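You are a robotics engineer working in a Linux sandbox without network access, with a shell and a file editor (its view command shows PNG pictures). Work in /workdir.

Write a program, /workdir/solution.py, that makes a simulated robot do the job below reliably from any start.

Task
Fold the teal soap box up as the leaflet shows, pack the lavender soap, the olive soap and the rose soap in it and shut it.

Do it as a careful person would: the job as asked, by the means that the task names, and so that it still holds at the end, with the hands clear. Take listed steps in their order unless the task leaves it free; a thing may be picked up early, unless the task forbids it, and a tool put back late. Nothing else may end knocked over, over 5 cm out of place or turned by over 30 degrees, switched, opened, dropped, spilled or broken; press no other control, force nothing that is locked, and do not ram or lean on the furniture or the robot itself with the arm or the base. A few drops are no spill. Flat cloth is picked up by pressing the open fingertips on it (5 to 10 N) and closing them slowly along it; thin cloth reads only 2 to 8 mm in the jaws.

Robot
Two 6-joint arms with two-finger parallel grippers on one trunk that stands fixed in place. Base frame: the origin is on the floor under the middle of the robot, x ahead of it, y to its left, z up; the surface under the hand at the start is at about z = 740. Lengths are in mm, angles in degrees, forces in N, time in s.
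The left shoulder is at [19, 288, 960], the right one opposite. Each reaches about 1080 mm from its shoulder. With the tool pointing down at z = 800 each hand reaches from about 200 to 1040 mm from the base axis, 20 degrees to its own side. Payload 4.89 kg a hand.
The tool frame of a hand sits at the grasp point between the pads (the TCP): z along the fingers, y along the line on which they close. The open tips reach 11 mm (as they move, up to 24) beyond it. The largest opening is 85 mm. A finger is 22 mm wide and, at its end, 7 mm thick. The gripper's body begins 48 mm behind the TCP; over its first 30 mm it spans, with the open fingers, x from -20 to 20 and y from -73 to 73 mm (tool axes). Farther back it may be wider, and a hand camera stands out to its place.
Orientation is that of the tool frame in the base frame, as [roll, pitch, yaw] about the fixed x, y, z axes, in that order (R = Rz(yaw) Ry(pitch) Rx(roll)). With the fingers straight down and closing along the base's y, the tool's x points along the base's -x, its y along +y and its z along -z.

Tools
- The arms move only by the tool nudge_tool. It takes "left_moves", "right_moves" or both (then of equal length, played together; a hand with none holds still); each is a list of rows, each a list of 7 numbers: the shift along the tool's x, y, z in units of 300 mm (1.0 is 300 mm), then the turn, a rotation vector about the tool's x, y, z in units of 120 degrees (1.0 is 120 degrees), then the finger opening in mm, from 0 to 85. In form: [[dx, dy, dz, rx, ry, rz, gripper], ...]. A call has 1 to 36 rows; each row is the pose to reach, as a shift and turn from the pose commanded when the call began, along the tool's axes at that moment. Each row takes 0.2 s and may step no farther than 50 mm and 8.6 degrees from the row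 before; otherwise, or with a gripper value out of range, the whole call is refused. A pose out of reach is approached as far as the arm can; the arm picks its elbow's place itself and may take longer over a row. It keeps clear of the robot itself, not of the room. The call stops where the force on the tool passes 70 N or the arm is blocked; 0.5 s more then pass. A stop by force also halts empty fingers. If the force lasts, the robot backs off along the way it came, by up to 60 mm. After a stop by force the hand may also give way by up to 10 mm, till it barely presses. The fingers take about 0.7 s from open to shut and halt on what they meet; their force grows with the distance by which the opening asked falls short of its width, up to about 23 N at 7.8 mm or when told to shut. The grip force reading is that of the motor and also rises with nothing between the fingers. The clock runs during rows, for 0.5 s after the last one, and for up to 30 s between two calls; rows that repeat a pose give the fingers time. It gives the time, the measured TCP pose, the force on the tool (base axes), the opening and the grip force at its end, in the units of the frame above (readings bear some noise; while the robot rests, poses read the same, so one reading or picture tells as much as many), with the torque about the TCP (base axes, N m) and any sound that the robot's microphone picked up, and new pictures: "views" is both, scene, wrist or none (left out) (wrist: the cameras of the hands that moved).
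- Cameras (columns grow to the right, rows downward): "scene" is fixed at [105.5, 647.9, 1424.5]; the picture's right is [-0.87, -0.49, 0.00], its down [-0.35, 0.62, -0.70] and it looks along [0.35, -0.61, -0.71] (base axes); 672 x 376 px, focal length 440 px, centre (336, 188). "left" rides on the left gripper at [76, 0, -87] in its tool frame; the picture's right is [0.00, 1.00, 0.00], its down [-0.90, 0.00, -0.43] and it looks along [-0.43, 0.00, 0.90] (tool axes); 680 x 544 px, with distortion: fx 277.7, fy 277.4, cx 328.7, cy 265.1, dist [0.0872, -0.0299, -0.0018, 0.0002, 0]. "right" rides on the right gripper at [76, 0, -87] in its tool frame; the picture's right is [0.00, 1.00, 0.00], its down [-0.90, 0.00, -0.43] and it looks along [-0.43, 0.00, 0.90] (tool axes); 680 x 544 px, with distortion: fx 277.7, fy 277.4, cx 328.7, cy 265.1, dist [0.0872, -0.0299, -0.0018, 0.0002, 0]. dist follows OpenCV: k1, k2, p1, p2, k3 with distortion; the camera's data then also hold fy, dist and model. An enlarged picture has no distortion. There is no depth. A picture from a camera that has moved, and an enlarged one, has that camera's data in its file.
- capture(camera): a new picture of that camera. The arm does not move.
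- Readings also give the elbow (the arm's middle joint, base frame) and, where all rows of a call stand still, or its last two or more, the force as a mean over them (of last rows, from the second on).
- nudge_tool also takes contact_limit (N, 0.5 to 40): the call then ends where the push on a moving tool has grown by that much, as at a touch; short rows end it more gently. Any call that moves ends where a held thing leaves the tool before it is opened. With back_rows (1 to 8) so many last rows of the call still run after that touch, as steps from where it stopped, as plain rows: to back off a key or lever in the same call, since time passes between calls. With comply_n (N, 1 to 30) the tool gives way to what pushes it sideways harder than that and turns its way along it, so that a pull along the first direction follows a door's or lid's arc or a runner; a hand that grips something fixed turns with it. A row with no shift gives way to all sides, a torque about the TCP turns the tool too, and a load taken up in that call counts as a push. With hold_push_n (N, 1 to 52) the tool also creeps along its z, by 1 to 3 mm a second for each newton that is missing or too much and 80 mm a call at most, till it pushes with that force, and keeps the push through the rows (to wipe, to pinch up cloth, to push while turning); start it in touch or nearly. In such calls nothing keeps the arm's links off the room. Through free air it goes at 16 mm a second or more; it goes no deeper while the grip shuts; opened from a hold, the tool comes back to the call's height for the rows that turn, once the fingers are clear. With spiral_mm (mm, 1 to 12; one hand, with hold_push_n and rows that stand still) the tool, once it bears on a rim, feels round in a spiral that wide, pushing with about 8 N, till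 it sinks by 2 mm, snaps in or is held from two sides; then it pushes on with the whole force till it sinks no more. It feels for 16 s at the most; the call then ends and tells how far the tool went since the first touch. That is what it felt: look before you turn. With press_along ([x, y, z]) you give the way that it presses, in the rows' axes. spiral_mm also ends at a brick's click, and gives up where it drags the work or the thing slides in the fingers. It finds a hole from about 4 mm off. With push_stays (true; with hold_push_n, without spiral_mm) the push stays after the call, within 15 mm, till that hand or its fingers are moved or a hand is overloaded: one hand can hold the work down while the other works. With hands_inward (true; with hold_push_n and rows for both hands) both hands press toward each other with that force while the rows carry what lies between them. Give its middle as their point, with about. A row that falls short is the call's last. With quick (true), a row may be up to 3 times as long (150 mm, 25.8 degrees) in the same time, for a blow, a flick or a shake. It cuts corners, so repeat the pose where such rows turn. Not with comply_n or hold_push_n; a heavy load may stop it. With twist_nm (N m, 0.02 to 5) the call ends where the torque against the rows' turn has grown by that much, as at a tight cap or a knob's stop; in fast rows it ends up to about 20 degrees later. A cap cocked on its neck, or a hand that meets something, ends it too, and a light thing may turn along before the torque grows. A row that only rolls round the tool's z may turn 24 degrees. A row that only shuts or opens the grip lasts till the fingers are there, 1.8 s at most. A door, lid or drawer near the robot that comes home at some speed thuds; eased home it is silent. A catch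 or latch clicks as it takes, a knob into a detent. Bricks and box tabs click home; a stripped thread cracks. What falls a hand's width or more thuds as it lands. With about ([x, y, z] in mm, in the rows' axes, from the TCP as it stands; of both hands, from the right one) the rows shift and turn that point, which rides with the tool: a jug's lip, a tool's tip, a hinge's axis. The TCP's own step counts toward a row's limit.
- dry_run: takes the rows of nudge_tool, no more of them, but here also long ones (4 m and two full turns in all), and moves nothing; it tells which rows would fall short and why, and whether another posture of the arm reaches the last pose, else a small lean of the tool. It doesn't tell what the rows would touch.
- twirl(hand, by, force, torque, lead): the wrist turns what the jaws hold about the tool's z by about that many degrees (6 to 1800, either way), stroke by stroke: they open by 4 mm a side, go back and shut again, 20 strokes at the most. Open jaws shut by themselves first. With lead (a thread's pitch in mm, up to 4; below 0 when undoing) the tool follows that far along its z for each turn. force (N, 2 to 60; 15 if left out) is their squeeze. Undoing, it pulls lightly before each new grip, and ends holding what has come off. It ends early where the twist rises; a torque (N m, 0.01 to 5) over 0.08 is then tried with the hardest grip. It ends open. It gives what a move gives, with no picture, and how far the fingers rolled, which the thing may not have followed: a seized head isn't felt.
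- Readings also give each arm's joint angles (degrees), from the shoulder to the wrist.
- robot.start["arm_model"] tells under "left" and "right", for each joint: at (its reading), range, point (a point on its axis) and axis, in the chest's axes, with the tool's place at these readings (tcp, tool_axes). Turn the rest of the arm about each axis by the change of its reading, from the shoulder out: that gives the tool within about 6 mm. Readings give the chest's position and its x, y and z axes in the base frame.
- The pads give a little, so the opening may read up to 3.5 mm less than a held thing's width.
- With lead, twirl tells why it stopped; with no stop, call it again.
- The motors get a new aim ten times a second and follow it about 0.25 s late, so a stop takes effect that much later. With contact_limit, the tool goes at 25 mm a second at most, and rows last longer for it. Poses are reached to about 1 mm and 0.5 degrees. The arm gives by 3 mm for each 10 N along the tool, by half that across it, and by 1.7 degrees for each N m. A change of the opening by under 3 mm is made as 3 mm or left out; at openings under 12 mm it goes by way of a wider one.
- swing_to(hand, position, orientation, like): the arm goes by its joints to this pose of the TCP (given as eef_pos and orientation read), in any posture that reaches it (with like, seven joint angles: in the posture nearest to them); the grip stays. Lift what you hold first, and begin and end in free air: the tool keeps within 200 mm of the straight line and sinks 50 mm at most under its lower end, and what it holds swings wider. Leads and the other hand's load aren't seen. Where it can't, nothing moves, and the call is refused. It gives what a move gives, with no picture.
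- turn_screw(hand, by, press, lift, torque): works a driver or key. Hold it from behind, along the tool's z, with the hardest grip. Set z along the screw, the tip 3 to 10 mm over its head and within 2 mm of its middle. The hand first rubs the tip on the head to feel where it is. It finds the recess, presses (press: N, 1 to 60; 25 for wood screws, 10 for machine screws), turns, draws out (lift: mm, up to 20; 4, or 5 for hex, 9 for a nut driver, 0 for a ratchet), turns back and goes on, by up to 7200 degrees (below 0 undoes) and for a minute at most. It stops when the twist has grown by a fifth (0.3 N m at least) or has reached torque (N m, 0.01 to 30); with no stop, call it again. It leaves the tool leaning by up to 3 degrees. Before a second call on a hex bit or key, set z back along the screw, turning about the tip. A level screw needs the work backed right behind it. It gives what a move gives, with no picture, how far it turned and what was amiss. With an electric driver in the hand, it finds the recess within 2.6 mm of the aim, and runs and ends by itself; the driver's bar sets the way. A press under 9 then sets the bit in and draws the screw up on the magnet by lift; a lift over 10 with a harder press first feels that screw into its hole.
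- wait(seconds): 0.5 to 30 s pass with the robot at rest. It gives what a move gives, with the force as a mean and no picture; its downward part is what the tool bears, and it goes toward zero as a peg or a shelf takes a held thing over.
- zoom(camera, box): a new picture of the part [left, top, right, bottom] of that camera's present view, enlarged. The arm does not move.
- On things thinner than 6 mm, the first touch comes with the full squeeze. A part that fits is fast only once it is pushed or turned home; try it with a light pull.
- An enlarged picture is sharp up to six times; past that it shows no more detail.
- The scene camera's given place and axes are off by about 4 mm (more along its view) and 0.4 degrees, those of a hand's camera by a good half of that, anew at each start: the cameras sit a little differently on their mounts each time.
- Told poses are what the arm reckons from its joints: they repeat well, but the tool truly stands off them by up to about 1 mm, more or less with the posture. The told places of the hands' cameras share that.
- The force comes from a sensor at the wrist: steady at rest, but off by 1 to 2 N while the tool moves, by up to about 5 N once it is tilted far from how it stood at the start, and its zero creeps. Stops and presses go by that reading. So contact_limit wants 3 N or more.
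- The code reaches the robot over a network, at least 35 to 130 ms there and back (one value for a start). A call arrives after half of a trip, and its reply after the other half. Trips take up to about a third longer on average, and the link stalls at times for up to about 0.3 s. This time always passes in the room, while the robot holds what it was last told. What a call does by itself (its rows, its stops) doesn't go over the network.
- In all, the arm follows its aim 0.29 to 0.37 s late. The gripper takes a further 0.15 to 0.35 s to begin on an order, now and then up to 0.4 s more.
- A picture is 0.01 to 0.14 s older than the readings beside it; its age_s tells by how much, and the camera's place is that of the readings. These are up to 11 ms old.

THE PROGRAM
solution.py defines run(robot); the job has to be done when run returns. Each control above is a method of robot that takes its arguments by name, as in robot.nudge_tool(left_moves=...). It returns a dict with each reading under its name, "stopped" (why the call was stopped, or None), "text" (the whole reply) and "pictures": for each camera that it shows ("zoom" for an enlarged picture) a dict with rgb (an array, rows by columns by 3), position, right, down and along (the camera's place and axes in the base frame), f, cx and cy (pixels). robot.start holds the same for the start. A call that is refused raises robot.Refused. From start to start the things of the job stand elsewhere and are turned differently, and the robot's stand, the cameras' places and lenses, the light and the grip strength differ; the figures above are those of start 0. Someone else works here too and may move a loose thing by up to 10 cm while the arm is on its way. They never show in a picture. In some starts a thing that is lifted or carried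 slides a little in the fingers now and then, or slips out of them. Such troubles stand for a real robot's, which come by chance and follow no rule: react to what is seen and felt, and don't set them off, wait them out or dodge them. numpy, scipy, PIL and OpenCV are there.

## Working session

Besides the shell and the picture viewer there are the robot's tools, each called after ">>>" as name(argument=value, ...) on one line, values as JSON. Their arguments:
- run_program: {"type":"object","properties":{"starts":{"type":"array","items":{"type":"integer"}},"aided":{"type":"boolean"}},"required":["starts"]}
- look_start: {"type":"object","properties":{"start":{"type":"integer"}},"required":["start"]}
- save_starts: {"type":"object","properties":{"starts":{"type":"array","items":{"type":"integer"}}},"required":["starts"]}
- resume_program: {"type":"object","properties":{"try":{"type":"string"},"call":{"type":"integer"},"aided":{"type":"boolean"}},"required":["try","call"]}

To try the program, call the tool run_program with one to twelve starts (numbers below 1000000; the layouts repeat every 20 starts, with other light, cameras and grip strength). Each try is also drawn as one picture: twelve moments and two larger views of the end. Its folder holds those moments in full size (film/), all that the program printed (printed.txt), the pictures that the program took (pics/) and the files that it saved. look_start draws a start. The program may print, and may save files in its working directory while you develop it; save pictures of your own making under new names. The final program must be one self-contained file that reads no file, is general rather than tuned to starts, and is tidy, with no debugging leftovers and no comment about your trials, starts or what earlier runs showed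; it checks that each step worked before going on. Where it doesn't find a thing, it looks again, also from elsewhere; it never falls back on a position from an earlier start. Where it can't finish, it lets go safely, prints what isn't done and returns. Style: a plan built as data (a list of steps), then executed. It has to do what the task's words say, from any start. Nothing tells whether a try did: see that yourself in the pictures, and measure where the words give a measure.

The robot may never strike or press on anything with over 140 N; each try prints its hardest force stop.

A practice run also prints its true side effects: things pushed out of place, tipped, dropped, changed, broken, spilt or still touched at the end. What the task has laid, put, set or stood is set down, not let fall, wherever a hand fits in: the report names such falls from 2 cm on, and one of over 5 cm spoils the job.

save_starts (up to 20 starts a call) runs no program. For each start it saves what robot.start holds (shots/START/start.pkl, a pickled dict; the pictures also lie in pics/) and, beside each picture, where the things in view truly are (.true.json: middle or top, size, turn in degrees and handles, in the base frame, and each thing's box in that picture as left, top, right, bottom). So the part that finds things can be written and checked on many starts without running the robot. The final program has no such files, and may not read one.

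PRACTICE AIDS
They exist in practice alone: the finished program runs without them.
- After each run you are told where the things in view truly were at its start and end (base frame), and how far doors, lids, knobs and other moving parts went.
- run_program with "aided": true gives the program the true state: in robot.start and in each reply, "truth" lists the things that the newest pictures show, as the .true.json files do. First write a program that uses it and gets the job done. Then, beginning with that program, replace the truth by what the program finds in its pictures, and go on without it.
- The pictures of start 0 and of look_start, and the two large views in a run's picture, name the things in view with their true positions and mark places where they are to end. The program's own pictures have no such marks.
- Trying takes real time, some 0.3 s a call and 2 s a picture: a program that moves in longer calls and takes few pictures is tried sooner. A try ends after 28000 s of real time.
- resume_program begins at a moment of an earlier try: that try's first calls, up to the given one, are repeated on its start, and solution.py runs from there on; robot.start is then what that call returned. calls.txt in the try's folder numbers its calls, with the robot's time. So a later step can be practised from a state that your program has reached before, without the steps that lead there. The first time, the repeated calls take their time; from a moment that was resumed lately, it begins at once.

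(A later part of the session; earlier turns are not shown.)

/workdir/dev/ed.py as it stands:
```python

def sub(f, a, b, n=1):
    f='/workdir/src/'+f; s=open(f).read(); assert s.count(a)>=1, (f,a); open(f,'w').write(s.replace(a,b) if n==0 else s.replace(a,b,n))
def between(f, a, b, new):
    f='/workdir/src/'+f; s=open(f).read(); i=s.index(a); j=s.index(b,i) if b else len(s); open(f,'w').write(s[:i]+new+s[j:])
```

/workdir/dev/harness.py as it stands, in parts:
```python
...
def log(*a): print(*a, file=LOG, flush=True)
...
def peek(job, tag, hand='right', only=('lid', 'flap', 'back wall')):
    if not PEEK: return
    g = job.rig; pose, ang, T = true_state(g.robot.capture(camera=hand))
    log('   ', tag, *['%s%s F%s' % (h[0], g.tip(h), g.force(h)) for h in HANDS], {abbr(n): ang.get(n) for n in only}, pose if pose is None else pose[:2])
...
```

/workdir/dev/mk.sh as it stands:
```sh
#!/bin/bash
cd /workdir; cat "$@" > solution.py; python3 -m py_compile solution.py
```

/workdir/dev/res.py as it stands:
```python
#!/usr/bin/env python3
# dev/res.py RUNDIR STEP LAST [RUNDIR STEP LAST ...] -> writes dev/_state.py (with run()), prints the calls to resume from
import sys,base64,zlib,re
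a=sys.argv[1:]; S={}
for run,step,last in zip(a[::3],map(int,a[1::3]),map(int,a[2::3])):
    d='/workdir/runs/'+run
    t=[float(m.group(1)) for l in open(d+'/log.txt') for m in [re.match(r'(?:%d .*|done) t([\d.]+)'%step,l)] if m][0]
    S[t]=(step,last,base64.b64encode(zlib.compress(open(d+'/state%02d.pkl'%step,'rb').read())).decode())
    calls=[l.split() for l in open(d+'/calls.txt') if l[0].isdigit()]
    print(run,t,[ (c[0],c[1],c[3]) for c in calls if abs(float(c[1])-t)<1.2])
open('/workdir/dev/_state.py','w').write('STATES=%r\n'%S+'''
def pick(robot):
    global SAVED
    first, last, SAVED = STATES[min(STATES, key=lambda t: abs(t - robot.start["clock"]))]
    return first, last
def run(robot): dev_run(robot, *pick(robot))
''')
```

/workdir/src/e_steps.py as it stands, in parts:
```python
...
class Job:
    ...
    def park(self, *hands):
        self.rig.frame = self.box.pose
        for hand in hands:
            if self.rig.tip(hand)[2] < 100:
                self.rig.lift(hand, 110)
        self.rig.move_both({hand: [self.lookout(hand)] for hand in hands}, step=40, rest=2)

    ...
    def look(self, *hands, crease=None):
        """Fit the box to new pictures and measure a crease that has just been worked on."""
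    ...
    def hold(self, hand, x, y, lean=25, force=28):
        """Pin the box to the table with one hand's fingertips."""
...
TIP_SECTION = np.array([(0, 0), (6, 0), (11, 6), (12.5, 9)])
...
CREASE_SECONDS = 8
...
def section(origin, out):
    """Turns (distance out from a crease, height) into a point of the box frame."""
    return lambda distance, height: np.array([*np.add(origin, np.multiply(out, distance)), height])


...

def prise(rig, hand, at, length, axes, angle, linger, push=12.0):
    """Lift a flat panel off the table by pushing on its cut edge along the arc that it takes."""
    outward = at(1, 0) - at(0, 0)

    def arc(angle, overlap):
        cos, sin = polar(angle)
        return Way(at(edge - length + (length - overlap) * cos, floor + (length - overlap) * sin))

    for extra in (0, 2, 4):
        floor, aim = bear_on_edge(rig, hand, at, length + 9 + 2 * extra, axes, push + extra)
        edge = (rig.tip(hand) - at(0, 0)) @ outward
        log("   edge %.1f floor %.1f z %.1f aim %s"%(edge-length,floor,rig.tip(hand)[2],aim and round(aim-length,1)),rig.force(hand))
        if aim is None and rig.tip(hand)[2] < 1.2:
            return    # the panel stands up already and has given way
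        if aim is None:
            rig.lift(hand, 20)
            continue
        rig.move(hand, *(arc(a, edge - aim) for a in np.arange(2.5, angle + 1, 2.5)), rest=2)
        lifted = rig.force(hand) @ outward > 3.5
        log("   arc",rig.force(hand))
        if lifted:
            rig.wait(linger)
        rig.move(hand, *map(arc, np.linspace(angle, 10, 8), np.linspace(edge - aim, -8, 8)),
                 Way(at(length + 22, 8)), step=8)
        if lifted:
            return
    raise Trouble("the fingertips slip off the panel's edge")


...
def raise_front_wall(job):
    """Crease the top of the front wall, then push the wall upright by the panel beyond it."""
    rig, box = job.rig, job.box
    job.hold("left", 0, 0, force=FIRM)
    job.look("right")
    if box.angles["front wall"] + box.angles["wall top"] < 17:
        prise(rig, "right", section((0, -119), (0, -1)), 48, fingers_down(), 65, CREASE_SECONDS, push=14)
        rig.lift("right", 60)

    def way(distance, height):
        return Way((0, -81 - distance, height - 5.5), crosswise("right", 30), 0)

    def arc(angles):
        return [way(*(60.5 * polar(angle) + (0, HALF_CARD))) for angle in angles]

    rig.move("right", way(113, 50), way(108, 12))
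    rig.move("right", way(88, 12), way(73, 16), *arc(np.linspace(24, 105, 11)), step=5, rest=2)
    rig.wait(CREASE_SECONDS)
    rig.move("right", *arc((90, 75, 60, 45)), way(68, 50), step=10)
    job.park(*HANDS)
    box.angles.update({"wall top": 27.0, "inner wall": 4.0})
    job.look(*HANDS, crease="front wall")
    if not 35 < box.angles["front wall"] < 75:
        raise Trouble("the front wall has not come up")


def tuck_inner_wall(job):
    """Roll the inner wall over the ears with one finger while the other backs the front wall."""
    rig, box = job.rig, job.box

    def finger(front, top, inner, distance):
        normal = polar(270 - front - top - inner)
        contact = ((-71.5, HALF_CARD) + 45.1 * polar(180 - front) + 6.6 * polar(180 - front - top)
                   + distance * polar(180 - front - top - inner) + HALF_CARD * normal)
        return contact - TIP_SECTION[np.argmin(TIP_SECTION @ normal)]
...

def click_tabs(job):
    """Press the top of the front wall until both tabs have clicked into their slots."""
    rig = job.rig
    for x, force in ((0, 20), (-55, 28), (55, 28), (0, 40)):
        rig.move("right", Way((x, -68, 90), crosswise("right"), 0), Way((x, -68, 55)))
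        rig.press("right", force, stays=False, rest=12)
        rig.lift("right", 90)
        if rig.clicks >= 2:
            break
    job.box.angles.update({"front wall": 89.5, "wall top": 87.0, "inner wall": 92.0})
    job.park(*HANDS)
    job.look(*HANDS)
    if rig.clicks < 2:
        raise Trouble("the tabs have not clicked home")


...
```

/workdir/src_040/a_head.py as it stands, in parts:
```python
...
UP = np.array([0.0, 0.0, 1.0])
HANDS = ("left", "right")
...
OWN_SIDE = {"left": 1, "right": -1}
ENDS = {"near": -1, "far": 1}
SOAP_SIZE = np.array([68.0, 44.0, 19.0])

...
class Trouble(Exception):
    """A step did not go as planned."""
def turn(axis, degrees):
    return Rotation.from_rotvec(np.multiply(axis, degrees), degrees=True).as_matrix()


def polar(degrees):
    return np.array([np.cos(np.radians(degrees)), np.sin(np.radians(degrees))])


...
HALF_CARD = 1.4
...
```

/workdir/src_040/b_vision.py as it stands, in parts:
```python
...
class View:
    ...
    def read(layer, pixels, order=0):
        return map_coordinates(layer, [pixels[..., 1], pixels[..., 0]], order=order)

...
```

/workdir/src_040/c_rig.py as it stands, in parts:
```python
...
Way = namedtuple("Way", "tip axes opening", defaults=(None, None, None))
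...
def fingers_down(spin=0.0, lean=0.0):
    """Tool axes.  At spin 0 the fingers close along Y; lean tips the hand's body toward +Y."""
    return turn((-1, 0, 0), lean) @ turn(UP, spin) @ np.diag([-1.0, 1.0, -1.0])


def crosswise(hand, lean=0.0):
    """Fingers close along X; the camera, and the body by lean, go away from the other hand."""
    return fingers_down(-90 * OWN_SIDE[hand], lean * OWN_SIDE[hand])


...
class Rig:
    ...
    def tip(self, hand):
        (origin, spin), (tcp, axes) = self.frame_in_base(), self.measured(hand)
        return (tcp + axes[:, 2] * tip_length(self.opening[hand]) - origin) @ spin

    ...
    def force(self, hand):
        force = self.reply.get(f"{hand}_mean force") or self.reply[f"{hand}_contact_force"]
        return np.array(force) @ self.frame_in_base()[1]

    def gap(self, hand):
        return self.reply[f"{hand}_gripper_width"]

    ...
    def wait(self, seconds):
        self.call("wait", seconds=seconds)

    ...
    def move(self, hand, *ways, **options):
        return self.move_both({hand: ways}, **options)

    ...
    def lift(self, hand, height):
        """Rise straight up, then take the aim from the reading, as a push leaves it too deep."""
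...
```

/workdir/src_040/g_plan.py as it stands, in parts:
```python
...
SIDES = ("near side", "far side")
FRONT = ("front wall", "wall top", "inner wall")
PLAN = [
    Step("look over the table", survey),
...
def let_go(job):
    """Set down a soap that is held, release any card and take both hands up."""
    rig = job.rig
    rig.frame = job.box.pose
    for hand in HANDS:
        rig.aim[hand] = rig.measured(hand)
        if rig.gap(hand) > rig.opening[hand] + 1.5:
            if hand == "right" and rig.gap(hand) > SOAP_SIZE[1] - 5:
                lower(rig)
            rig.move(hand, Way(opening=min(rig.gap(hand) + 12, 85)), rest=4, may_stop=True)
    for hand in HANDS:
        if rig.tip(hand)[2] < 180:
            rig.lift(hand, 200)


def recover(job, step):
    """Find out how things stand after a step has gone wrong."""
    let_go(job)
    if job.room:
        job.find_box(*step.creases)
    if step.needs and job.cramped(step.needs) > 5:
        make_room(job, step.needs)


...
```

```bash
cd /workdir
cat > /tmp/e.py <<'E'
exec(open('/workdir/dev/ed.py').read())
between('e_steps.py','def tuck_inner_wall','def click_tabs','''def astride(y, height, opening):
    """The way of the right fingers astride the front wall, with the pad of the inner one at y."""
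    return Way((0, y - opening / 2, height), fingers_down(), opening)


def lay_inner_wall_over(job):
    """Push close to the wall's top, so that the crease there gives rather than the next one."""
    rig = job.rig
    front, top, inner = (job.box.angles[name] for name in FRONT)

    def finger(front, top, inner, back=0):
        normal = polar(270 - front - top - inner)
        contact = ((-71.5 - back, HALF_CARD) + 45.1 * polar(180 - front) + 6.6 * polar(180 - front - top)
                   + 11 * polar(180 - front - top - inner) + HALF_CARD * normal)
        return astride(*(contact - TIP_SECTION[np.argmin(TIP_SECTION @ normal)]), 32)

    start = finger(min(35, front - 12), top, inner, back=18)
    rig.move("right", start._replace(tip=(*start.tip[:2], 130)), start)
    rig.move("right", *(finger(a, top + a / 8, inner + 5) for a in np.linspace(45, 90, 7)), step=5, rest=2)
    peek(job, "up", only=FRONT)
    rig.move("right", *(finger(90, b, inner + 8) for b in np.linspace(top + 17, 95, 6)), step=2, rest=2)
    peek(job, "flat", only=FRONT)
    rig.move("right", astride(-54, 38, 26), step=2, rest=3)
    peek(job, "38", only=FRONT)


def roll_wall_top(job):
    """When the inner wall has sprung out again, roll the wall's top flat and stand the wall up."""
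    rig = job.rig

    def way(angle, lean, depth):
        axes = crosswise("right", lean)
        return Way((0, *((-71.5, HALF_CARD) + 52 * polar(180 - angle))) + depth * axes[:, 2], axes, 0)

    rig.move("right", way(45, 50, -70), way(45, 50, -8))
    rig.move("right", *(way(angle, 50, 0) for angle in np.linspace(50, 93, 7)), step=5, rest=2)
    peek(job, "rup", only=FRONT)
    rig.move("right", way(93, 50, 5), way(93, 25, 10), way(93, 0, 13), step=2)
    peek(job, "rolled", only=FRONT)
    rig.wait(CREASE_SECONDS)
    rig.move("right", way(93, 30, 2), *(way(angle, 50, -2) for angle in (85, 70, 55)), way(45, 50, -70), step=8)
    peek(job, "free", only=FRONT)
    rig.move("right", astride(-40, 110, 78), astride(-40, 28, 78))
    rig.move("right", astride(-15, 34, 78), astride(5, 39, 78), step=5, rest=2)
    peek(job, "stood", only=FRONT)
    rig.move("right", *(astride(opening - 73, 39, opening) for opening in np.linspace(72, 26, 10)), rest=3)
    peek(job, "closed", only=FRONT)


def tuck_inner_wall(job):
    """Sweep the inner wall down over the ears with one finger while the other backs the front wall."""
    rig, box = job.rig, job.box
    if box.angles["front wall"] > 84:
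        return
    job.hold("left", 0, 45, lean=32)
    job.look("right")
    if box.angles["wall top"] + box.angles["inner wall"] < 60:
        lay_inner_wall_over(job)
    else:
        roll_wall_top(job)
    rig.move("right", astride(-51, 31, 22), astride(-51, 15, 22), step=2, rest=3)
    peek(job, "15", only=FRONT)
    # The tabs now scrape over the base: a fresh, low pinch that does not bear down lets them pass.
    for _ in range(3):
        rig.move("right", astride(-48, 12, 27), astride(-48, 7.5, 27), step=2, rest=3)
        for pinch in ((-53, 8, 21), (-57, 9, 17), (-61, 10, 12), (-65, 10.5, 8), (-68.2, 10, 0)):
            rig.move("right", astride(*pinch), step=2, rest=3)
        tucked = rig.gap("right") < 11.5
        log("   tuck gap", rig.gap("right"), rig.force("right"))
        peek(job, "pinched", only=FRONT)
        rig.move("right", astride(-53, 10, 30), rest=4)
        if tucked:
            break
    job.park("right")
    if not tucked:
        raise Trouble("the inner wall has not gone in")
    box.angles.update({"front wall": 90.0, "wall top": 77.0, "inner wall": 102.0,
                       **{f"{end} {part}": 89.5 for end in ENDS for part in ("side", "front ear")}})
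    job.look("right")


''')
sub('g_plan.py','FRONT = ("front wall", "wall top", "inner wall")\n','')
sub('a_head.py','SOAP_SIZE =','FRONT = ("front wall", "wall top", "inner wall")\nSOAP_SIZE =')
between('g_plan.py','''    for hand in HANDS:
        if rig.tip(hand)[2] < 180:''','def recover','''    for hand in sorted(HANDS, key=lambda hand: rig.force(hand)[2]):
        if rig.tip(hand)[2] < 180:
            try:
                rig.lift(hand, 200)
            except Trouble:
                away = turn((-1, 0, 0), 15 * OWN_SIDE[hand]) @ rig.axes(hand)
                rig.move(hand, Way(rig.tip(hand) + 3 * UP, away), may_stop=True)
                rig.lift(hand, 200)


''')
E
python3 /tmp/e.py; dev/res.py 040_start33 9 10 >/dev/null; dev/mk.sh src/*.py dev/harness.py dev/_state.py; grep -n "" runs/041_start33/calls.txt | sed -n '1,3p;175,200p' | cut -c1-100
```

```text
1:1 1.9 s nudge_tool
2:2 3.9 s nudge_tool
3:3 4.0 s capture
175:175 449.9 s nudge_tool
176:176 450.0 s capture
177:177 452.3 s nudge_tool
178:178 452.3 s capture
179:179 453.8 s nudge_tool
180:180 453.8 s capture
181:181 455.3 s nudge_tool
182:182 455.3 s capture
183:183 456.8 s nudge_tool
184:184 456.8 s capture
185:185 459.1 s nudge_tool
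186:186 460.8 s nudge_tool
187:187 464.0 s nudge_tool
188:188 468.3 s nudge_tool
189:189 468.3 s capture
190:190 471.7 s nudge_tool
191:191 474.1 s nudge_tool
192:192 474.2 s capture
193:193 474.3 s capture
194:194 487.3 s nudge_tool
195:195 491.7 s nudge_tool
196:196 494.2 s nudge_tool
197:197 494.2 s capture
198:198 499.0 s nudge_tool
199:199 503.9 s nudge_tool
200:200 506.3 s nudge_tool
```

>>> resume_program(try="040_start33", call=156, aided=true)

```text
start 33: the program ran to its end; ended at 811 s after 172 calls; force stops 0; side effects: wr gift box is still touched; picture: runs/043_start33/film.png
truly, at the start (base frame, mm): teal soap box middle [361.0, 157.0, 741.0], turned -19.0 degrees; lavender soap middle [344.0, -122.0, 749.0], turned 81.0 degrees; teal soap box inside top [361.0, 159.0, 743.0], turned -19.0 degrees; olive soap middle [328.0, -266.0, 749.0], turned -106.0 degrees; rose soap middle [539.0, -142.0, 749.0], turned 172.0 degrees; teal soap box right back ear middle [509.0, 204.0, 741.0], turned to 0.0 degrees (shut 90.0, open 0.0); teal soap box right lid wing middle [530.0, 295.0, 741.0], turned to 0.0 degrees (shut 90.0, open 0.0); teal soap box back wall middle [392.0, 246.0, 741.0], turned to -0.0 degrees (shut 90.0, open 0.0); box leaflet middle [724.0, 51.0, 873.0], turned -88.0 degrees; teal soap box right side middle [478.0, 116.0, 741.0], turned to 0.0 degrees (shut 90.0, open 0.0); teal soap box lid middle [422.0, 330.0, 741.0], turned to 0.0 degrees (shut 90.0, open 0.0); teal soap box lid flap middle [450.0, 410.0, 741.0], turned to 0.0 degrees (shut 90.0, open 0.0); teal soap box right front ear middle [446.0, 25.0, 741.0], turned to -0.0 degrees (shut 90.0, open 0.0); teal soap box left lid wing middle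 [316.0, 371.0, 741.0], turned to 0.0 degrees (shut 90.0, open 0.0); teal soap box left back ear middle [275.0, 287.0, 741.0], turned to 0.0 degrees (shut 90.0, open 0.0); teal soap box front wall middle [329.0, 68.0, 741.0], turned to -0.0 degrees (shut 90.0, open 0.0)
truly, at the end (base frame, mm): teal soap box middle [392.0, 114.0, 741.0], turned -31.0 degrees; lavender soap middle [344.0, -122.0, 749.0], turned 81.0 degrees; teal soap box inside top [393.0, 116.0, 743.0], turned -31.0 degrees; rose soap middle [539.0, -142.0, 749.0], turned 172.0 degrees; teal soap box back wall middle [442.0, 195.0, 741.0], turned to 0.0 degrees (shut 90.0, open 0.0); teal soap box right back ear middle [496.0, 130.0, 768.0], turned to 91.9 degrees (shut 90.0, open 0.0); teal soap box left back ear middle [359.0, 214.0, 768.0], turned to 92.1 degrees (shut 90.0, open 0.0); teal soap box right side middle [482.0, 60.0, 764.0], turned to 81.2 degrees (shut 90.0, open 0.0); teal soap box left side middle [302.0, 169.0, 764.0], turned to 80.3 degrees (shut 90.0, open 0.0); teal soap box lid middle [488.0, 271.0, 741.0], turned to -0.0 degrees (shut 90.0, open 0.0); teal soap box front wall middle [348.0, 42.0, 760.0], turned to 53.4 degrees (shut 90.0, open 0.0); teal soap box right front ear middle [422.0, 16.0, 768.0], turned to 90.4 degrees (shut 90.0, open 0.0); teal soap box left front ear middle [291.0, 97.0, 768.0], turned to 90.4 degrees (shut 90.0, open 0.0); teal soap box inner wall middle [343.0, 33.0, 805.0], turned to 37.8 degrees (shut 90.0, open 0.0); teal soap box wall top middle [340.0, 29.0, 781.0], turned to 14.3 degrees (shut 90.0, open 0.0); teal soap box right lid wing middle [587.0, 214.0, 742.0], turned to 0.0 degrees (shut 90.0, open 0.0)
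truly, parts that move: teal soap box right back ear turns from 90 (shut) to 0 (open) degrees: 0 at the start, 0 to 92 on the way, 91.9 at the end; teal soap box right lid wing turns from 90 (shut) to 0 (open) degrees: 0 at the start, 0 to 0 on the way, 0 at the end; teal soap box back wall turns from 90 (shut) to 0 (open) degrees: -0 at the start, -0 to -0 on the way, 0 at the end; teal soap box right side turns from 90 (shut) to 0 (open) degrees: 0 at the start, 0 to 85.1 on the way, 81.2 at the end; teal soap box lid turns from 90 (shut) to 0 (open) degrees: 0 at the start, 0 to 0 on the way, -0 at the end; teal soap box lid flap turns from 90 (shut) to 0 (open) degrees: 0 at the start, 0 to 0 on the way, 0 at the end; teal soap box right front ear turns from 90 (shut) to 0 (open) degrees: -0 at the start, -0 to 110.1 on the way, 90.4 at the end; teal soap box left lid wing turns from 90 (shut) to 0 (open) degrees: 0 at the start, 0 to 0 on the way, 0 at the end
tuck the inner wall in over the ears: the inner wall has not gone in
tuck the inner wall in over the ears: the inner wall has not gone in
tuck the inner wall in over the ears: the inner wall has not gone in
tuck the inner wall in over the ears: the inner wall has not gone in
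```

```bash
cd /workdir; for d in runs/043*; do echo == $d; cut -c1-230 $d/log.txt | head -50; done
```

```text
== runs/043_start33
9 tuck_inner_wall t407.0
  L1 0.97 wt27/9 iw4/26
    up l[ 0.3 46.   8.3] F[-0.9 -4.1 26.5] r[  0.5 -83.5  60. ] F[ 0.1 -2.   0.2] {'FW': 90.6, 'wt': 12.6, 'iw': 28.3} [389. 113.]
    flat l[ 0.4 46.   8.3] F[-0.6 -3.8 26.3] r[  0.5 -68.8  46.4] F[0.8 0.6 6.1] {'FW': 88.8, 'wt': 18.6, 'iw': 41.5} [389. 113.]
    38 l[ 0.5 46.1  8.3] F[-0.5 -3.8 26.2] r[  0.9 -66.3  40.4] F[0.1 0.7 7. ] {'FW': 87.8, 'wt': 19.0, 'iw': 42.5} [389. 113.]
    15 l[ 0.5 46.2  8.4] F[ 1.  -5.1 29.2] r[  0.5 -61.7  15.5] F[2.3 1.2 6.3] {'FW': 90.6, 'wt': 22.9, 'iw': 65.1} [389. 113.]
   tuck gap 64.0 [0.  1.3 5. ]
    pinched l[ 0.6 46.4  8.4] F[ 1.2 -4.5 29.1] r[  0.6 -67.5  10.5] F[0.  1.3 5. ] {'FW': 89.4, 'wt': 23.9, 'iw': 62.5} [389. 113.]
   tuck gap 65.1 [0.5 1.4 5. ]
    pinched l[ 0.7 46.5  8.2] F[ 1.4 -3.9 29. ] r[  0.5 -67.8  10.1] F[0.5 1.4 5. ] {'FW': 88.6, 'wt': 24.6, 'iw': 62.0} [389. 113.]
   tuck gap 64.5 [-0.5  1.1  4.7]
    pinched l[ 0.7 46.6  8.2] F[ 1.6 -3.5 28.9] r[  0.2 -67.9  10.3] F[-0.5  1.1  4.7] {'FW': 88.0, 'wt': 24.9, 'iw': 62.1} [389. 113.]
TROUBLE the inner wall has not gone in
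  L4 0.98 wt36/13 iw13/36
    up l[ 0.  47.   8.1] F[-1.5 -3.3 26.6] r[ -0.8 -79.6  57.6] F[ 0.4 -1.8  1.5] {'FW': 90.6, 'wt': 15.4, 'iw': 37.3} [390. 113.]
    flat l[ 0.1 47.1  8.1] F[-1.3 -3.1 26.5] r[ -0.7 -70.1  44.7] F[1.7 0.4 5.5] {'FW': 79.8, 'wt': 22.9, 'iw': 56.9} [390. 113.]
    38 l[ 0.1 47.1  8.1] F[-1.2 -3.  26.4] r[ -1.2 -67.   41.4] F[ 0.8 -0.5  7.3] {'FW': 81.3, 'wt': 21.6, 'iw': 56.3} [390. 113.]
    15 l[ 0.2 47.1  8.1] F[-2.3 -2.4 29.4] r[ -0.5 -62.4  14.7] F[-2.  -0.2  5.9] {'FW': 90.7, 'wt': 27.1, 'iw': 67.5} [390. 113.]
   tuck gap 64.0 [0.4 0.6 4.7]
    pinched l[ 0.4 47.1  8.1] F[-1.9 -2.4 29.4] r[ -0.1 -67.6  10. ] F[0.4 0.6 4.7] {'FW': 89.4, 'wt': 25.4, 'iw': 61.6} [390. 113.]
   tuck gap 64.5 [-0.7  0.6  4.3]
    pinched l[ 0.4 47.2  8.1] F[-1.4 -2.2 29.1] r[  0.1 -67.6   9.3] F[-0.7  0.6  4.3] {'FW': 89.0, 'wt': 25.4, 'iw': 62.0} [390. 113.]
   tuck gap 64.5 [0.1 1.1 4.6]
    pinched l[ 0.5 47.2  8.1] F[-1.  -1.9 29.1] r[  0.1 -67.5   9.5] F[0.1 1.1 4.6] {'FW': 89.5, 'wt': 25.0, 'iw': 61.7} [390. 113.]
TROUBLE the inner wall has not gone in
  L7 0.96 e[-0.1 -2.4  0.2] wt36/14 iw17/37
    up l[ 0.2 47.3  8.1] F[-1.  -3.9 26.5] r[ -0.6 -79.2  56.7] F[-0.2 -1.9  2.5] {'FW': 90.0, 'wt': 15.9, 'iw': 38.8} [391. 114.]
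    flat l[ 0.2 47.3  8.2] F[ 1.  -4.7 29.1] r[ -0.8 -70.3  43.3] F[0.5 0.4 4.6] {'FW': 79.3, 'wt': 22.6, 'iw': 56.1} [391. 114.]
    38 l[ 0.2 47.3  8.2] F[ 1.1 -4.6 29. ] r[ -0.7 -66.5  40.2] F[-0.6 -0.6  6.2] {'FW': 82.1, 'wt': 21.4, 'iw': 56.8} [391. 114.]
    15 l[ 0.3 47.4  8.2] F[ 1.3 -4.4 28.8] r[ -0.6 -62.   14.8] F[-1.6  0.1  5.7] {'FW': 90.8, 'wt': 27.8, 'iw': 66.8} [391. 114.]
   tuck gap 62.0 [-0.3  0.6  4.7]
    pinched l[ 0.4 47.5  8.2] F[ 1.3 -4.1 28.9] r[  0.5 -67.2   9.9] F[-0.3  0.6  4.7] {'FW': 89.1, 'wt': 25.7, 'iw': 63.9} [391. 114.]
   tuck gap 63.1 [-1.1  0.7  4.8]
    pinched l[ 0.4 47.7  8.2] F[ 1.3 -3.6 28.8] r[  0.7 -67.6   9.9] F[-1.1  0.7  4.8] {'FW': 88.7, 'wt': 25.8, 'iw': 63.8} [391. 114.]
   tuck gap 62.7 [0.2 1.1 4.8]
    pinched l[ 0.3 47.8  8.2] F[ 1.2 -3.4 28.8] r[  0.8 -67.4  10.3] F[0.2 1.1 4.8] {'FW': 88.9, 'wt': 25.6, 'iw': 63.0} [391. 114.]
TROUBLE the inner wall has not gone in
  L10 0.98 wt37/14 iw16/38
    up l[ 0.  46.9  8.2] F[-2.  -3.8 27.1] r[ -0.2 -79.2  56.6] F[-0.1 -2.   1.3] {'FW': 90.8, 'wt': 16.3, 'iw': 38.6} [392. 114.]
    flat l[ 0.1 46.9  8.2] F[-1.8 -3.6 27. ] r[ -0.  -69.9  44.1] F[-0.9  0.3  5.2] {'FW': 81.1, 'wt': 23.2, 'iw': 57.9} [392. 114.]
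    38 l[ 0.1 46.9  8.2] F[-1.8 -3.5 27. ] r[ -0.  -66.3  40.5] F[ 0.5 -0.3  5.5] {'FW': 83.4, 'wt': 21.4, 'iw': 55.1} [392. 114.]
    15 l[ 0.2 47.   8.2] F[-1.5 -3.5 26.9] r[ -0.1 -61.7  15.6] F[-1.3 -0.1  6.2] {'FW': 91.0, 'wt': 27.4, 'iw': 67.3} [392. 114.]
   tuck gap 61.2 [-0.1  0.7  4.9]
    pinched l[ 0.4 47.2  8.2] F[-1.3 -3.2 26.8] r[  0.2 -67.2  11.1] F[-0.1  0.7  4.9] {'FW': 89.2, 'wt': 25.6, 'iw': 62.1} [392. 114.]
   tuck gap 61.6 [1.  1.2 5. ]
    pinched l[ 0.5 47.2  8.2] F[-1.  -2.9 26.6] r[  0.5 -67.4  10.8] F[1.  1.2 5. ] {'FW': 89.3, 'wt': 25.9, 'iw': 62.1} [392. 114.]
   tuck gap 61.2 [-0.   1.3  4.6]
    pinched l[ 0.7 47.3  8.3] F[-0.7 -2.7 26.5] r[  0.5 -67.   11.2] F[-0.   1.3  4.6] {'FW': 89.1, 'wt': 25.5, 'iw': 62.1} [392. 114.]
TROUBLE the inner wall has not gone in
end {'bw': 0.0, 'fbe': 91.9, 'nbe': 92.1, 'fs': 81.9, 'ns': 81.3, 'lid': -0.0, 'FW': 53.1, 'ffe': 90.4, 'nfe': 90.4, 'wt': 14.0, 'iw': 37.8, 'flap': 0.0, 'fw': 0.0}
```

```bash
cd /workdir; ls runs/043_start33/pics | head -12; ls runs/043_start33/film; python3 - <<'E'
import cv2,glob,numpy as np
f=sorted(glob.glob('/workdir/runs/043_start33/pics/*right.png'))
print(f[:8])
k=[x for x in f][:6]
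ims=[cv2.imread(x)[150:544,120:560] for x in k]
cv2.imwrite('/tmp/o.png',np.vstack([np.hstack(ims[:3]),np.hstack(ims[3:6])]))
E
```

```text
195_right.json
195_right.png
199_right.json
199_right.png
202_right.json
202_right.png
205_right.json
205_right.png
207_right.json
207_right.png
210_right.json
210_right.png
00_407s.png
01_430s.png
02_454s.png
03_514s.png
04_542s.png
05_576s.png
06_618s.png
07_652s.png
08_687s.png
09_762s.png
10_804s.png
11_811s.png
['/workdir/runs/043_start33/pics/195_right.png', '/workdir/runs/043_start33/pics/199_right.png', '/workdir/runs/043_start33/pics/202_right.png', '/workdir/runs/043_start33/pics/205_right.png', '/workdir/runs/043_start33/pics/207_right.png', '/workdir/runs/043_start33/pics/210_right.png', '/workdir/runs/043_start33/pics/217_right.png', '/workdir/runs/043_start33/pics/226_right.png']
```

View /tmp/o.png

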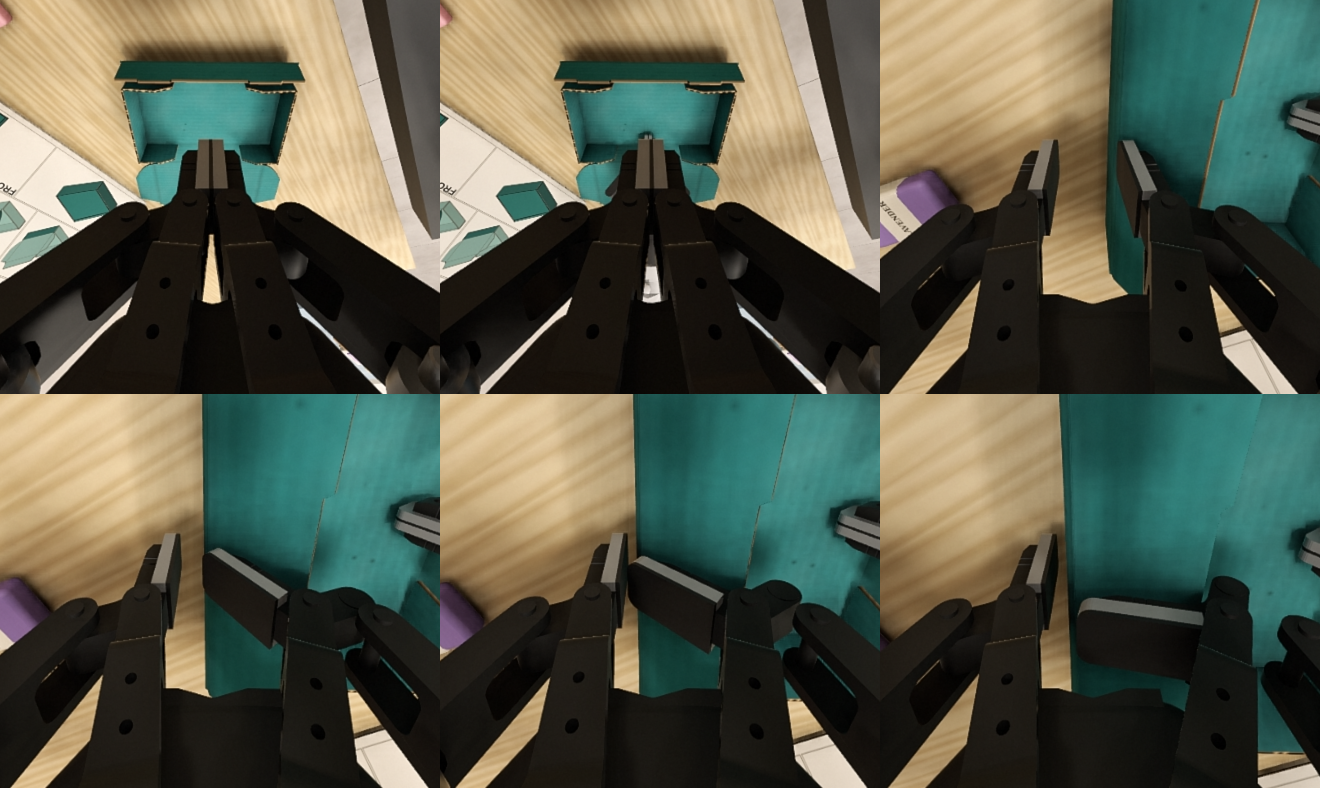

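```bash
cd /workdir
cat > /tmp/e.py <<'E'
exec(open('/workdir/dev/ed.py').read())
between('e_steps.py','def lay_inner_wall_over','def roll_wall_top','''def lay_inner_wall_over(job):
    """Push the front wall upright by the inner wall, and that on and down, with one finger."""
    rig = job.rig
    front, top, inner = (job.box.angles[name] for name in FRONT)

    def finger(front, top, inner, distance):
        normal = polar(270 - front - top - inner)
        contact = ((-71.5, HALF_CARD) + 45.1 * polar(180 - front) + 6.6 * polar(180 - front - top)
                   + distance * polar(180 - front - top - inner) + HALF_CARD * normal)
        return contact - TIP_SECTION[np.argmin(TIP_SECTION @ normal)]

    def pinching(inner):
        y, z = finger(90, 90, inner, 28 + inner / 90 * 8)
        return astride(y, z, y + 73 + 8 * max(0, (50 - inner) / 30))

    y, z = finger(min(35, front - 12), top, inner, 28)
    rig.move("right", astride(y - 10, 130), astride(y - 10, z))
    rig.move("right", *(astride(*finger(a, top + a / 8, inner + 5, 29)) for a in np.linspace(45, 90, 7)),
             step=5, rest=2)
    peek(job, "up", only=FRONT)
    rig.move("right", *(astride(*finger(90, b, inner + 8, 28)) for b in np.linspace(top + 17, 90, 6)), step=4, rest=2)
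    peek(job, "flat", only=FRONT)
    rig.move("right", *map(pinching, np.linspace(inner + 18, 70, 6)), step=2, rest=3)


''')
sub('e_steps.py','def astride(y, height, opening):','def astride(y, height, opening=48):')
sub('e_steps.py','''    rig.move("right", astride(-51, 31, 22), astride(-51, 15, 22), step=2, rest=3)
''','')
sub('e_steps.py','''    peek(job, "closed", only=FRONT)
''','''    peek(job, "closed", only=FRONT)
    rig.move("right", astride(-51, 31, 22), astride(-51, 15, 22), step=2, rest=3)
''')
sub('e_steps.py','section((0, -119), (0, -1)), 48, fingers_down(), 65, CREASE_SECONDS, push=14)','section((0, -117.3), (0, -1)), 50, fingers_down(), 65, CREASE_SECONDS)')
sub('e_steps.py','def prise(rig, hand, at, length, axes, angle, linger, push=12.0):','def prise(rig, hand, at, length, axes, angle, linger):')
sub('e_steps.py','axes, push + extra)','axes, 12 + extra)')
E
python3 /tmp/e.py; dev/mk.sh src/*.py dev/harness.py dev/_state.py
```

```text
(no output)
```

>>> resume_program(try="040_start33", call=156, aided=true)

```text
start 33: the program ran to its end; ended at 686 s after 103 calls; force stops 0; side effects: wr gift box is still touched; picture: runs/044_start33/film.png
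truly, at the start (base frame, mm): teal soap box middle [361.0, 157.0, 741.0], turned -19.0 degrees; lavender soap middle [344.0, -122.0, 749.0], turned 81.0 degrees; teal soap box inside top [361.0, 159.0, 743.0], turned -19.0 degrees; olive soap middle [328.0, -266.0, 749.0], turned -106.0 degrees; rose soap middle [539.0, -142.0, 749.0], turned 172.0 degrees; teal soap box right back ear middle [509.0, 204.0, 741.0], turned to 0.0 degrees (shut 90.0, open 0.0); teal soap box right lid wing middle [530.0, 295.0, 741.0], turned to 0.0 degrees (shut 90.0, open 0.0); teal soap box back wall middle [392.0, 246.0, 741.0], turned to -0.0 degrees (shut 90.0, open 0.0); box leaflet middle [724.0, 51.0, 873.0], turned -88.0 degrees; teal soap box right side middle [478.0, 116.0, 741.0], turned to 0.0 degrees (shut 90.0, open 0.0); teal soap box lid middle [422.0, 330.0, 741.0], turned to 0.0 degrees (shut 90.0, open 0.0); teal soap box lid flap middle [450.0, 410.0, 741.0], turned to 0.0 degrees (shut 90.0, open 0.0); teal soap box right front ear middle [446.0, 25.0, 741.0], turned to -0.0 degrees (shut 90.0, open 0.0); teal soap box left lid wing middle [316.0, 371.0, 741.0], turned to 0.0 degrees (shut 90.0, open 0.0); teal soap box left back ear middle [275.0, 287.0, 741.0], turned to 0.0 degrees (shut 90.0, open 0.0); teal soap box front wall middle [329.0, 68.0, 741.0], turned to -0.0 degrees (shut 90.0, open 0.0)
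truly, at the end (base frame, mm): teal soap box middle [378.0, 94.0, 741.0], turned -31.0 degrees; lavender soap middle [344.0, -122.0, 749.0], turned 81.0 degrees; teal soap box inside top [379.0, 95.0, 743.0], turned -31.0 degrees; olive soap middle [328.0, -266.0, 749.0], turned -106.0 degrees; rose soap middle [539.0, -142.0, 749.0], turned 172.0 degrees; teal soap box back wall middle [427.0, 174.0, 745.0], turned to 8.3 degrees (shut 90.0, open 0.0); teal soap box right back ear middle [479.0, 111.0, 765.0], turned to 91.3 degrees (shut 90.0, open 0.0); teal soap box left back ear middle [347.0, 192.0, 765.0], turned to 91.5 degrees (shut 90.0, open 0.0); teal soap box right side middle [465.0, 40.0, 764.0], turned to 87.2 degrees (shut 90.0, open 0.0); teal soap box left side middle [290.0, 147.0, 764.0], turned to 87.3 degrees (shut 90.0, open 0.0); teal soap box inner wall middle [327.0, 10.0, 788.0], turned to 74.2 degrees (shut 90.0, open 0.0); teal soap box lid middle [473.0, 249.0, 758.0], turned to -0.1 degrees (shut 90.0, open 0.0); teal soap box wall top middle [320.0, -1.0, 769.0], turned to 25.0 degrees (shut 90.0, open 0.0); teal soap box right front ear middle [405.0, -5.0, 765.0], turned to 86.2 degrees (shut 90.0, open 0.0); teal soap box front wall middle [331.0, 17.0, 754.0], turned to 33.0 degrees (shut 90.0, open 0.0); teal soap box left front ear middle [278.0, 73.0, 765.0], turned to 86.2 degrees (shut 90.0, open 0.0)
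truly, parts that move: teal soap box right back ear turns from 90 (shut) to 0 (open) degrees: 0 at the start, 0 to 92 on the way, 91.3 at the end; teal soap box right lid wing turns from 90 (shut) to 0 (open) degrees: 0 at the start, 0 to 0 on the way, 0 at the end; teal soap box back wall turns from 90 (shut) to 0 (open) degrees: -0 at the start, -0 to 36.1 on the way, 8.3 at the end; teal soap box right side turns from 90 (shut) to 0 (open) degrees: 0 at the start, 0 to 91.3 on the way, 87.2 at the end; teal soap box lid turns from 90 (shut) to 0 (open) degrees: 0 at the start, -0.1 to 0 on the way, -0.1 at the end; teal soap box lid flap turns from 90 (shut) to 0 (open) degrees: 0 at the start, 0 to 0 on the way, 0 at the end; teal soap box right front ear turns from 90 (shut) to 0 (open) degrees: -0 at the start, -0 to 91.8 on the way, 86.2 at the end; teal soap box left lid wing turns from 90 (shut) to 0 (open) degrees: 0 at the start, 0 to 0 on the way, 0 at the end
tuck the inner wall in over the ears: the box does not look as expected
tuck the inner wall in over the ears: row 1 steps farther than a row can; nothing moved
tuck the inner wall in over the ears: a move ended early (out of reach)
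tuck the inner wall in over the ears: a move ended early (out of reach)
```

```bash
cd /workdir; for d in runs/044*; do echo == $d; cut -c1-230 $d/log.txt | sed 's/ l\[[^]]*\] F\[[^]]*\]//' | head -32; done; python3 - <<'E'
import cv2,glob,numpy as np
f=sorted(glob.glob('/workdir/runs/044_start33/pics/*right.png'))
print([x[-13:-10] for x in f])
k=f[2:14]
ims=[cv2.resize(cv2.imread(x)[150:544,120:560],None,fx=.7,fy=.7,interpolation=cv2.INTER_AREA) for x in k]
ims+=[ims[0]*0]*(12-len(ims))
cv2.imwrite('/tmp/o.png',np.vstack([np.hstack(ims[i:i+4]) for i in (0,4,8)]))
E
```

```text
== runs/044_start33
9 tuck_inner_wall t407.0
  L1 0.97 wt27/9 iw4/26
    up r[  0.8 -77.8  72.5] F[-0.3 -1.7  0.1] {'FW': 90.6, 'wt': 13.7, 'iw': 32.2} [389. 113.]
    flat r[  0.9 -59.4  44.9] F[1.8 1.7 5.8] {'FW': 90.6, 'wt': 25.7, 'iw': 74.7} [389. 113.]
    15 r[  0.5 -60.9  16.3] F[ 0.2  4.  14.4] {'FW': 90.2, 'wt': 34.4, 'iw': 123.1} [389. 113.]
   tuck gap 10.3 [ 0.7 11.4 -8.2]
    pinched r[ -0.1 -66.7   8.8] F[ 0.7 11.4 -8.2] {'FW': 90.6, 'wt': 56.8, 'iw': 121.4} [389. 112.]
  L2 0.51 FW90/52 wt77/30 iw102/74
TROUBLE the box does not look as expected
  L5 0.99 e[-0.1 -2.2  0.1] wt96/30 iw-4/74
    rup r[ -1.4 -69.   54.9] F[-1.5 -0.9  2.9] {'FW': 86.2, 'wt': 29.6, 'iw': 74.3} [389. 113.]
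    rolled r[ -1.7 -66.   51. ] F[-0.1  0.4 24.6] {'FW': 89.4, 'wt': 52.2, 'iw': 66.6} [389. 113.]
    free r[  -1.3 -161.8   83. ] F[-0.7  2.4 -1.9] {'FW': 52.4, 'wt': 29.6, 'iw': 66.6} [390. 113.]
    stood r[ -1.9 -34.7  38.6] F[-0.1 -1.9 -1. ] {'FW': 86.3, 'wt': 29.6, 'iw': 66.6} [390. 113.]
    closed r[ -1.4 -60.2  37.4] F[ 0.4 -0.3 -3.9] {'FW': 74.3, 'wt': 14.9, 'iw': 97.5} [390. 113.]
    15 r[ -1.5 -59.4  23.1] F[-0.9 -0.3 17.3] {'FW': 77.2, 'wt': 17.4, 'iw': 108.6} [390. 113.]
   tuck gap 38.7 [-0.5 19.4 -0. ]
    pinched r[ -1.  -60.9  12.9] F[-0.5 19.4 -0. ] {'FW': 81.3, 'wt': 15.9, 'iw': 114.4} [389. 110.]
   tuck gap 37.2 [ 1.2 19.5 -6. ]
    pinched r[ -1.2 -62.3  10. ] F[ 1.2 19.5 -6. ] {'FW': 83.4, 'wt': 17.1, 'iw': 116.7} [387. 108.]
   tuck gap 36.1 [ 1.6 20.2 -8. ]
    pinched r[ -1.2 -62.6   8.6] F[ 1.6 20.2 -8. ] {'FW': 84.6, 'wt': 17.8, 'iw': 118.7} [387. 108.]
TROUBLE row 1 steps farther than a row can; nothing moved
  L10 0.97 e[ 0.3 -2.8  0. ] wt39/25 iw61/74 bw0/8
   text: ["right hand out of reach, approached as far as the arm can: row 6 (row 6: the arm would meet the robot's body; short by 9.0 mm and 2.0 degrees)"]
TROUBLE a move ended early (out of reach)
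  L15 0.97 e[-0.3 -2.3 -0. ] wt51/25 iw49/74 bw0/8
   text: ["right hand out of reach, approached as far as the arm can: row 6 (row 6: the arm would meet the robot's body; short by 15.0 mm and 3.0 degrees)"]
TROUBLE a move ended early (out of reach)
end {'bw': 8.3, 'fbe': 91.3, 'nbe': 91.5, 'fs': 87.2, 'ns': 87.3, 'lid': -0.0, 'FW': 33.0, 'ffe': 86.2, 'nfe': 86.2, 'wt': 25.0, 'iw': 74.2, 'flap': 0.0, 'fw': 0.0, 'nw': 0.0}
['195', '199', '203', '206', '208', '215', '220', '224', '229', '232', '234', '237', '241', '243', '245', '252', '261', '269', '279', '283', '289', '295', '300', '306']
```

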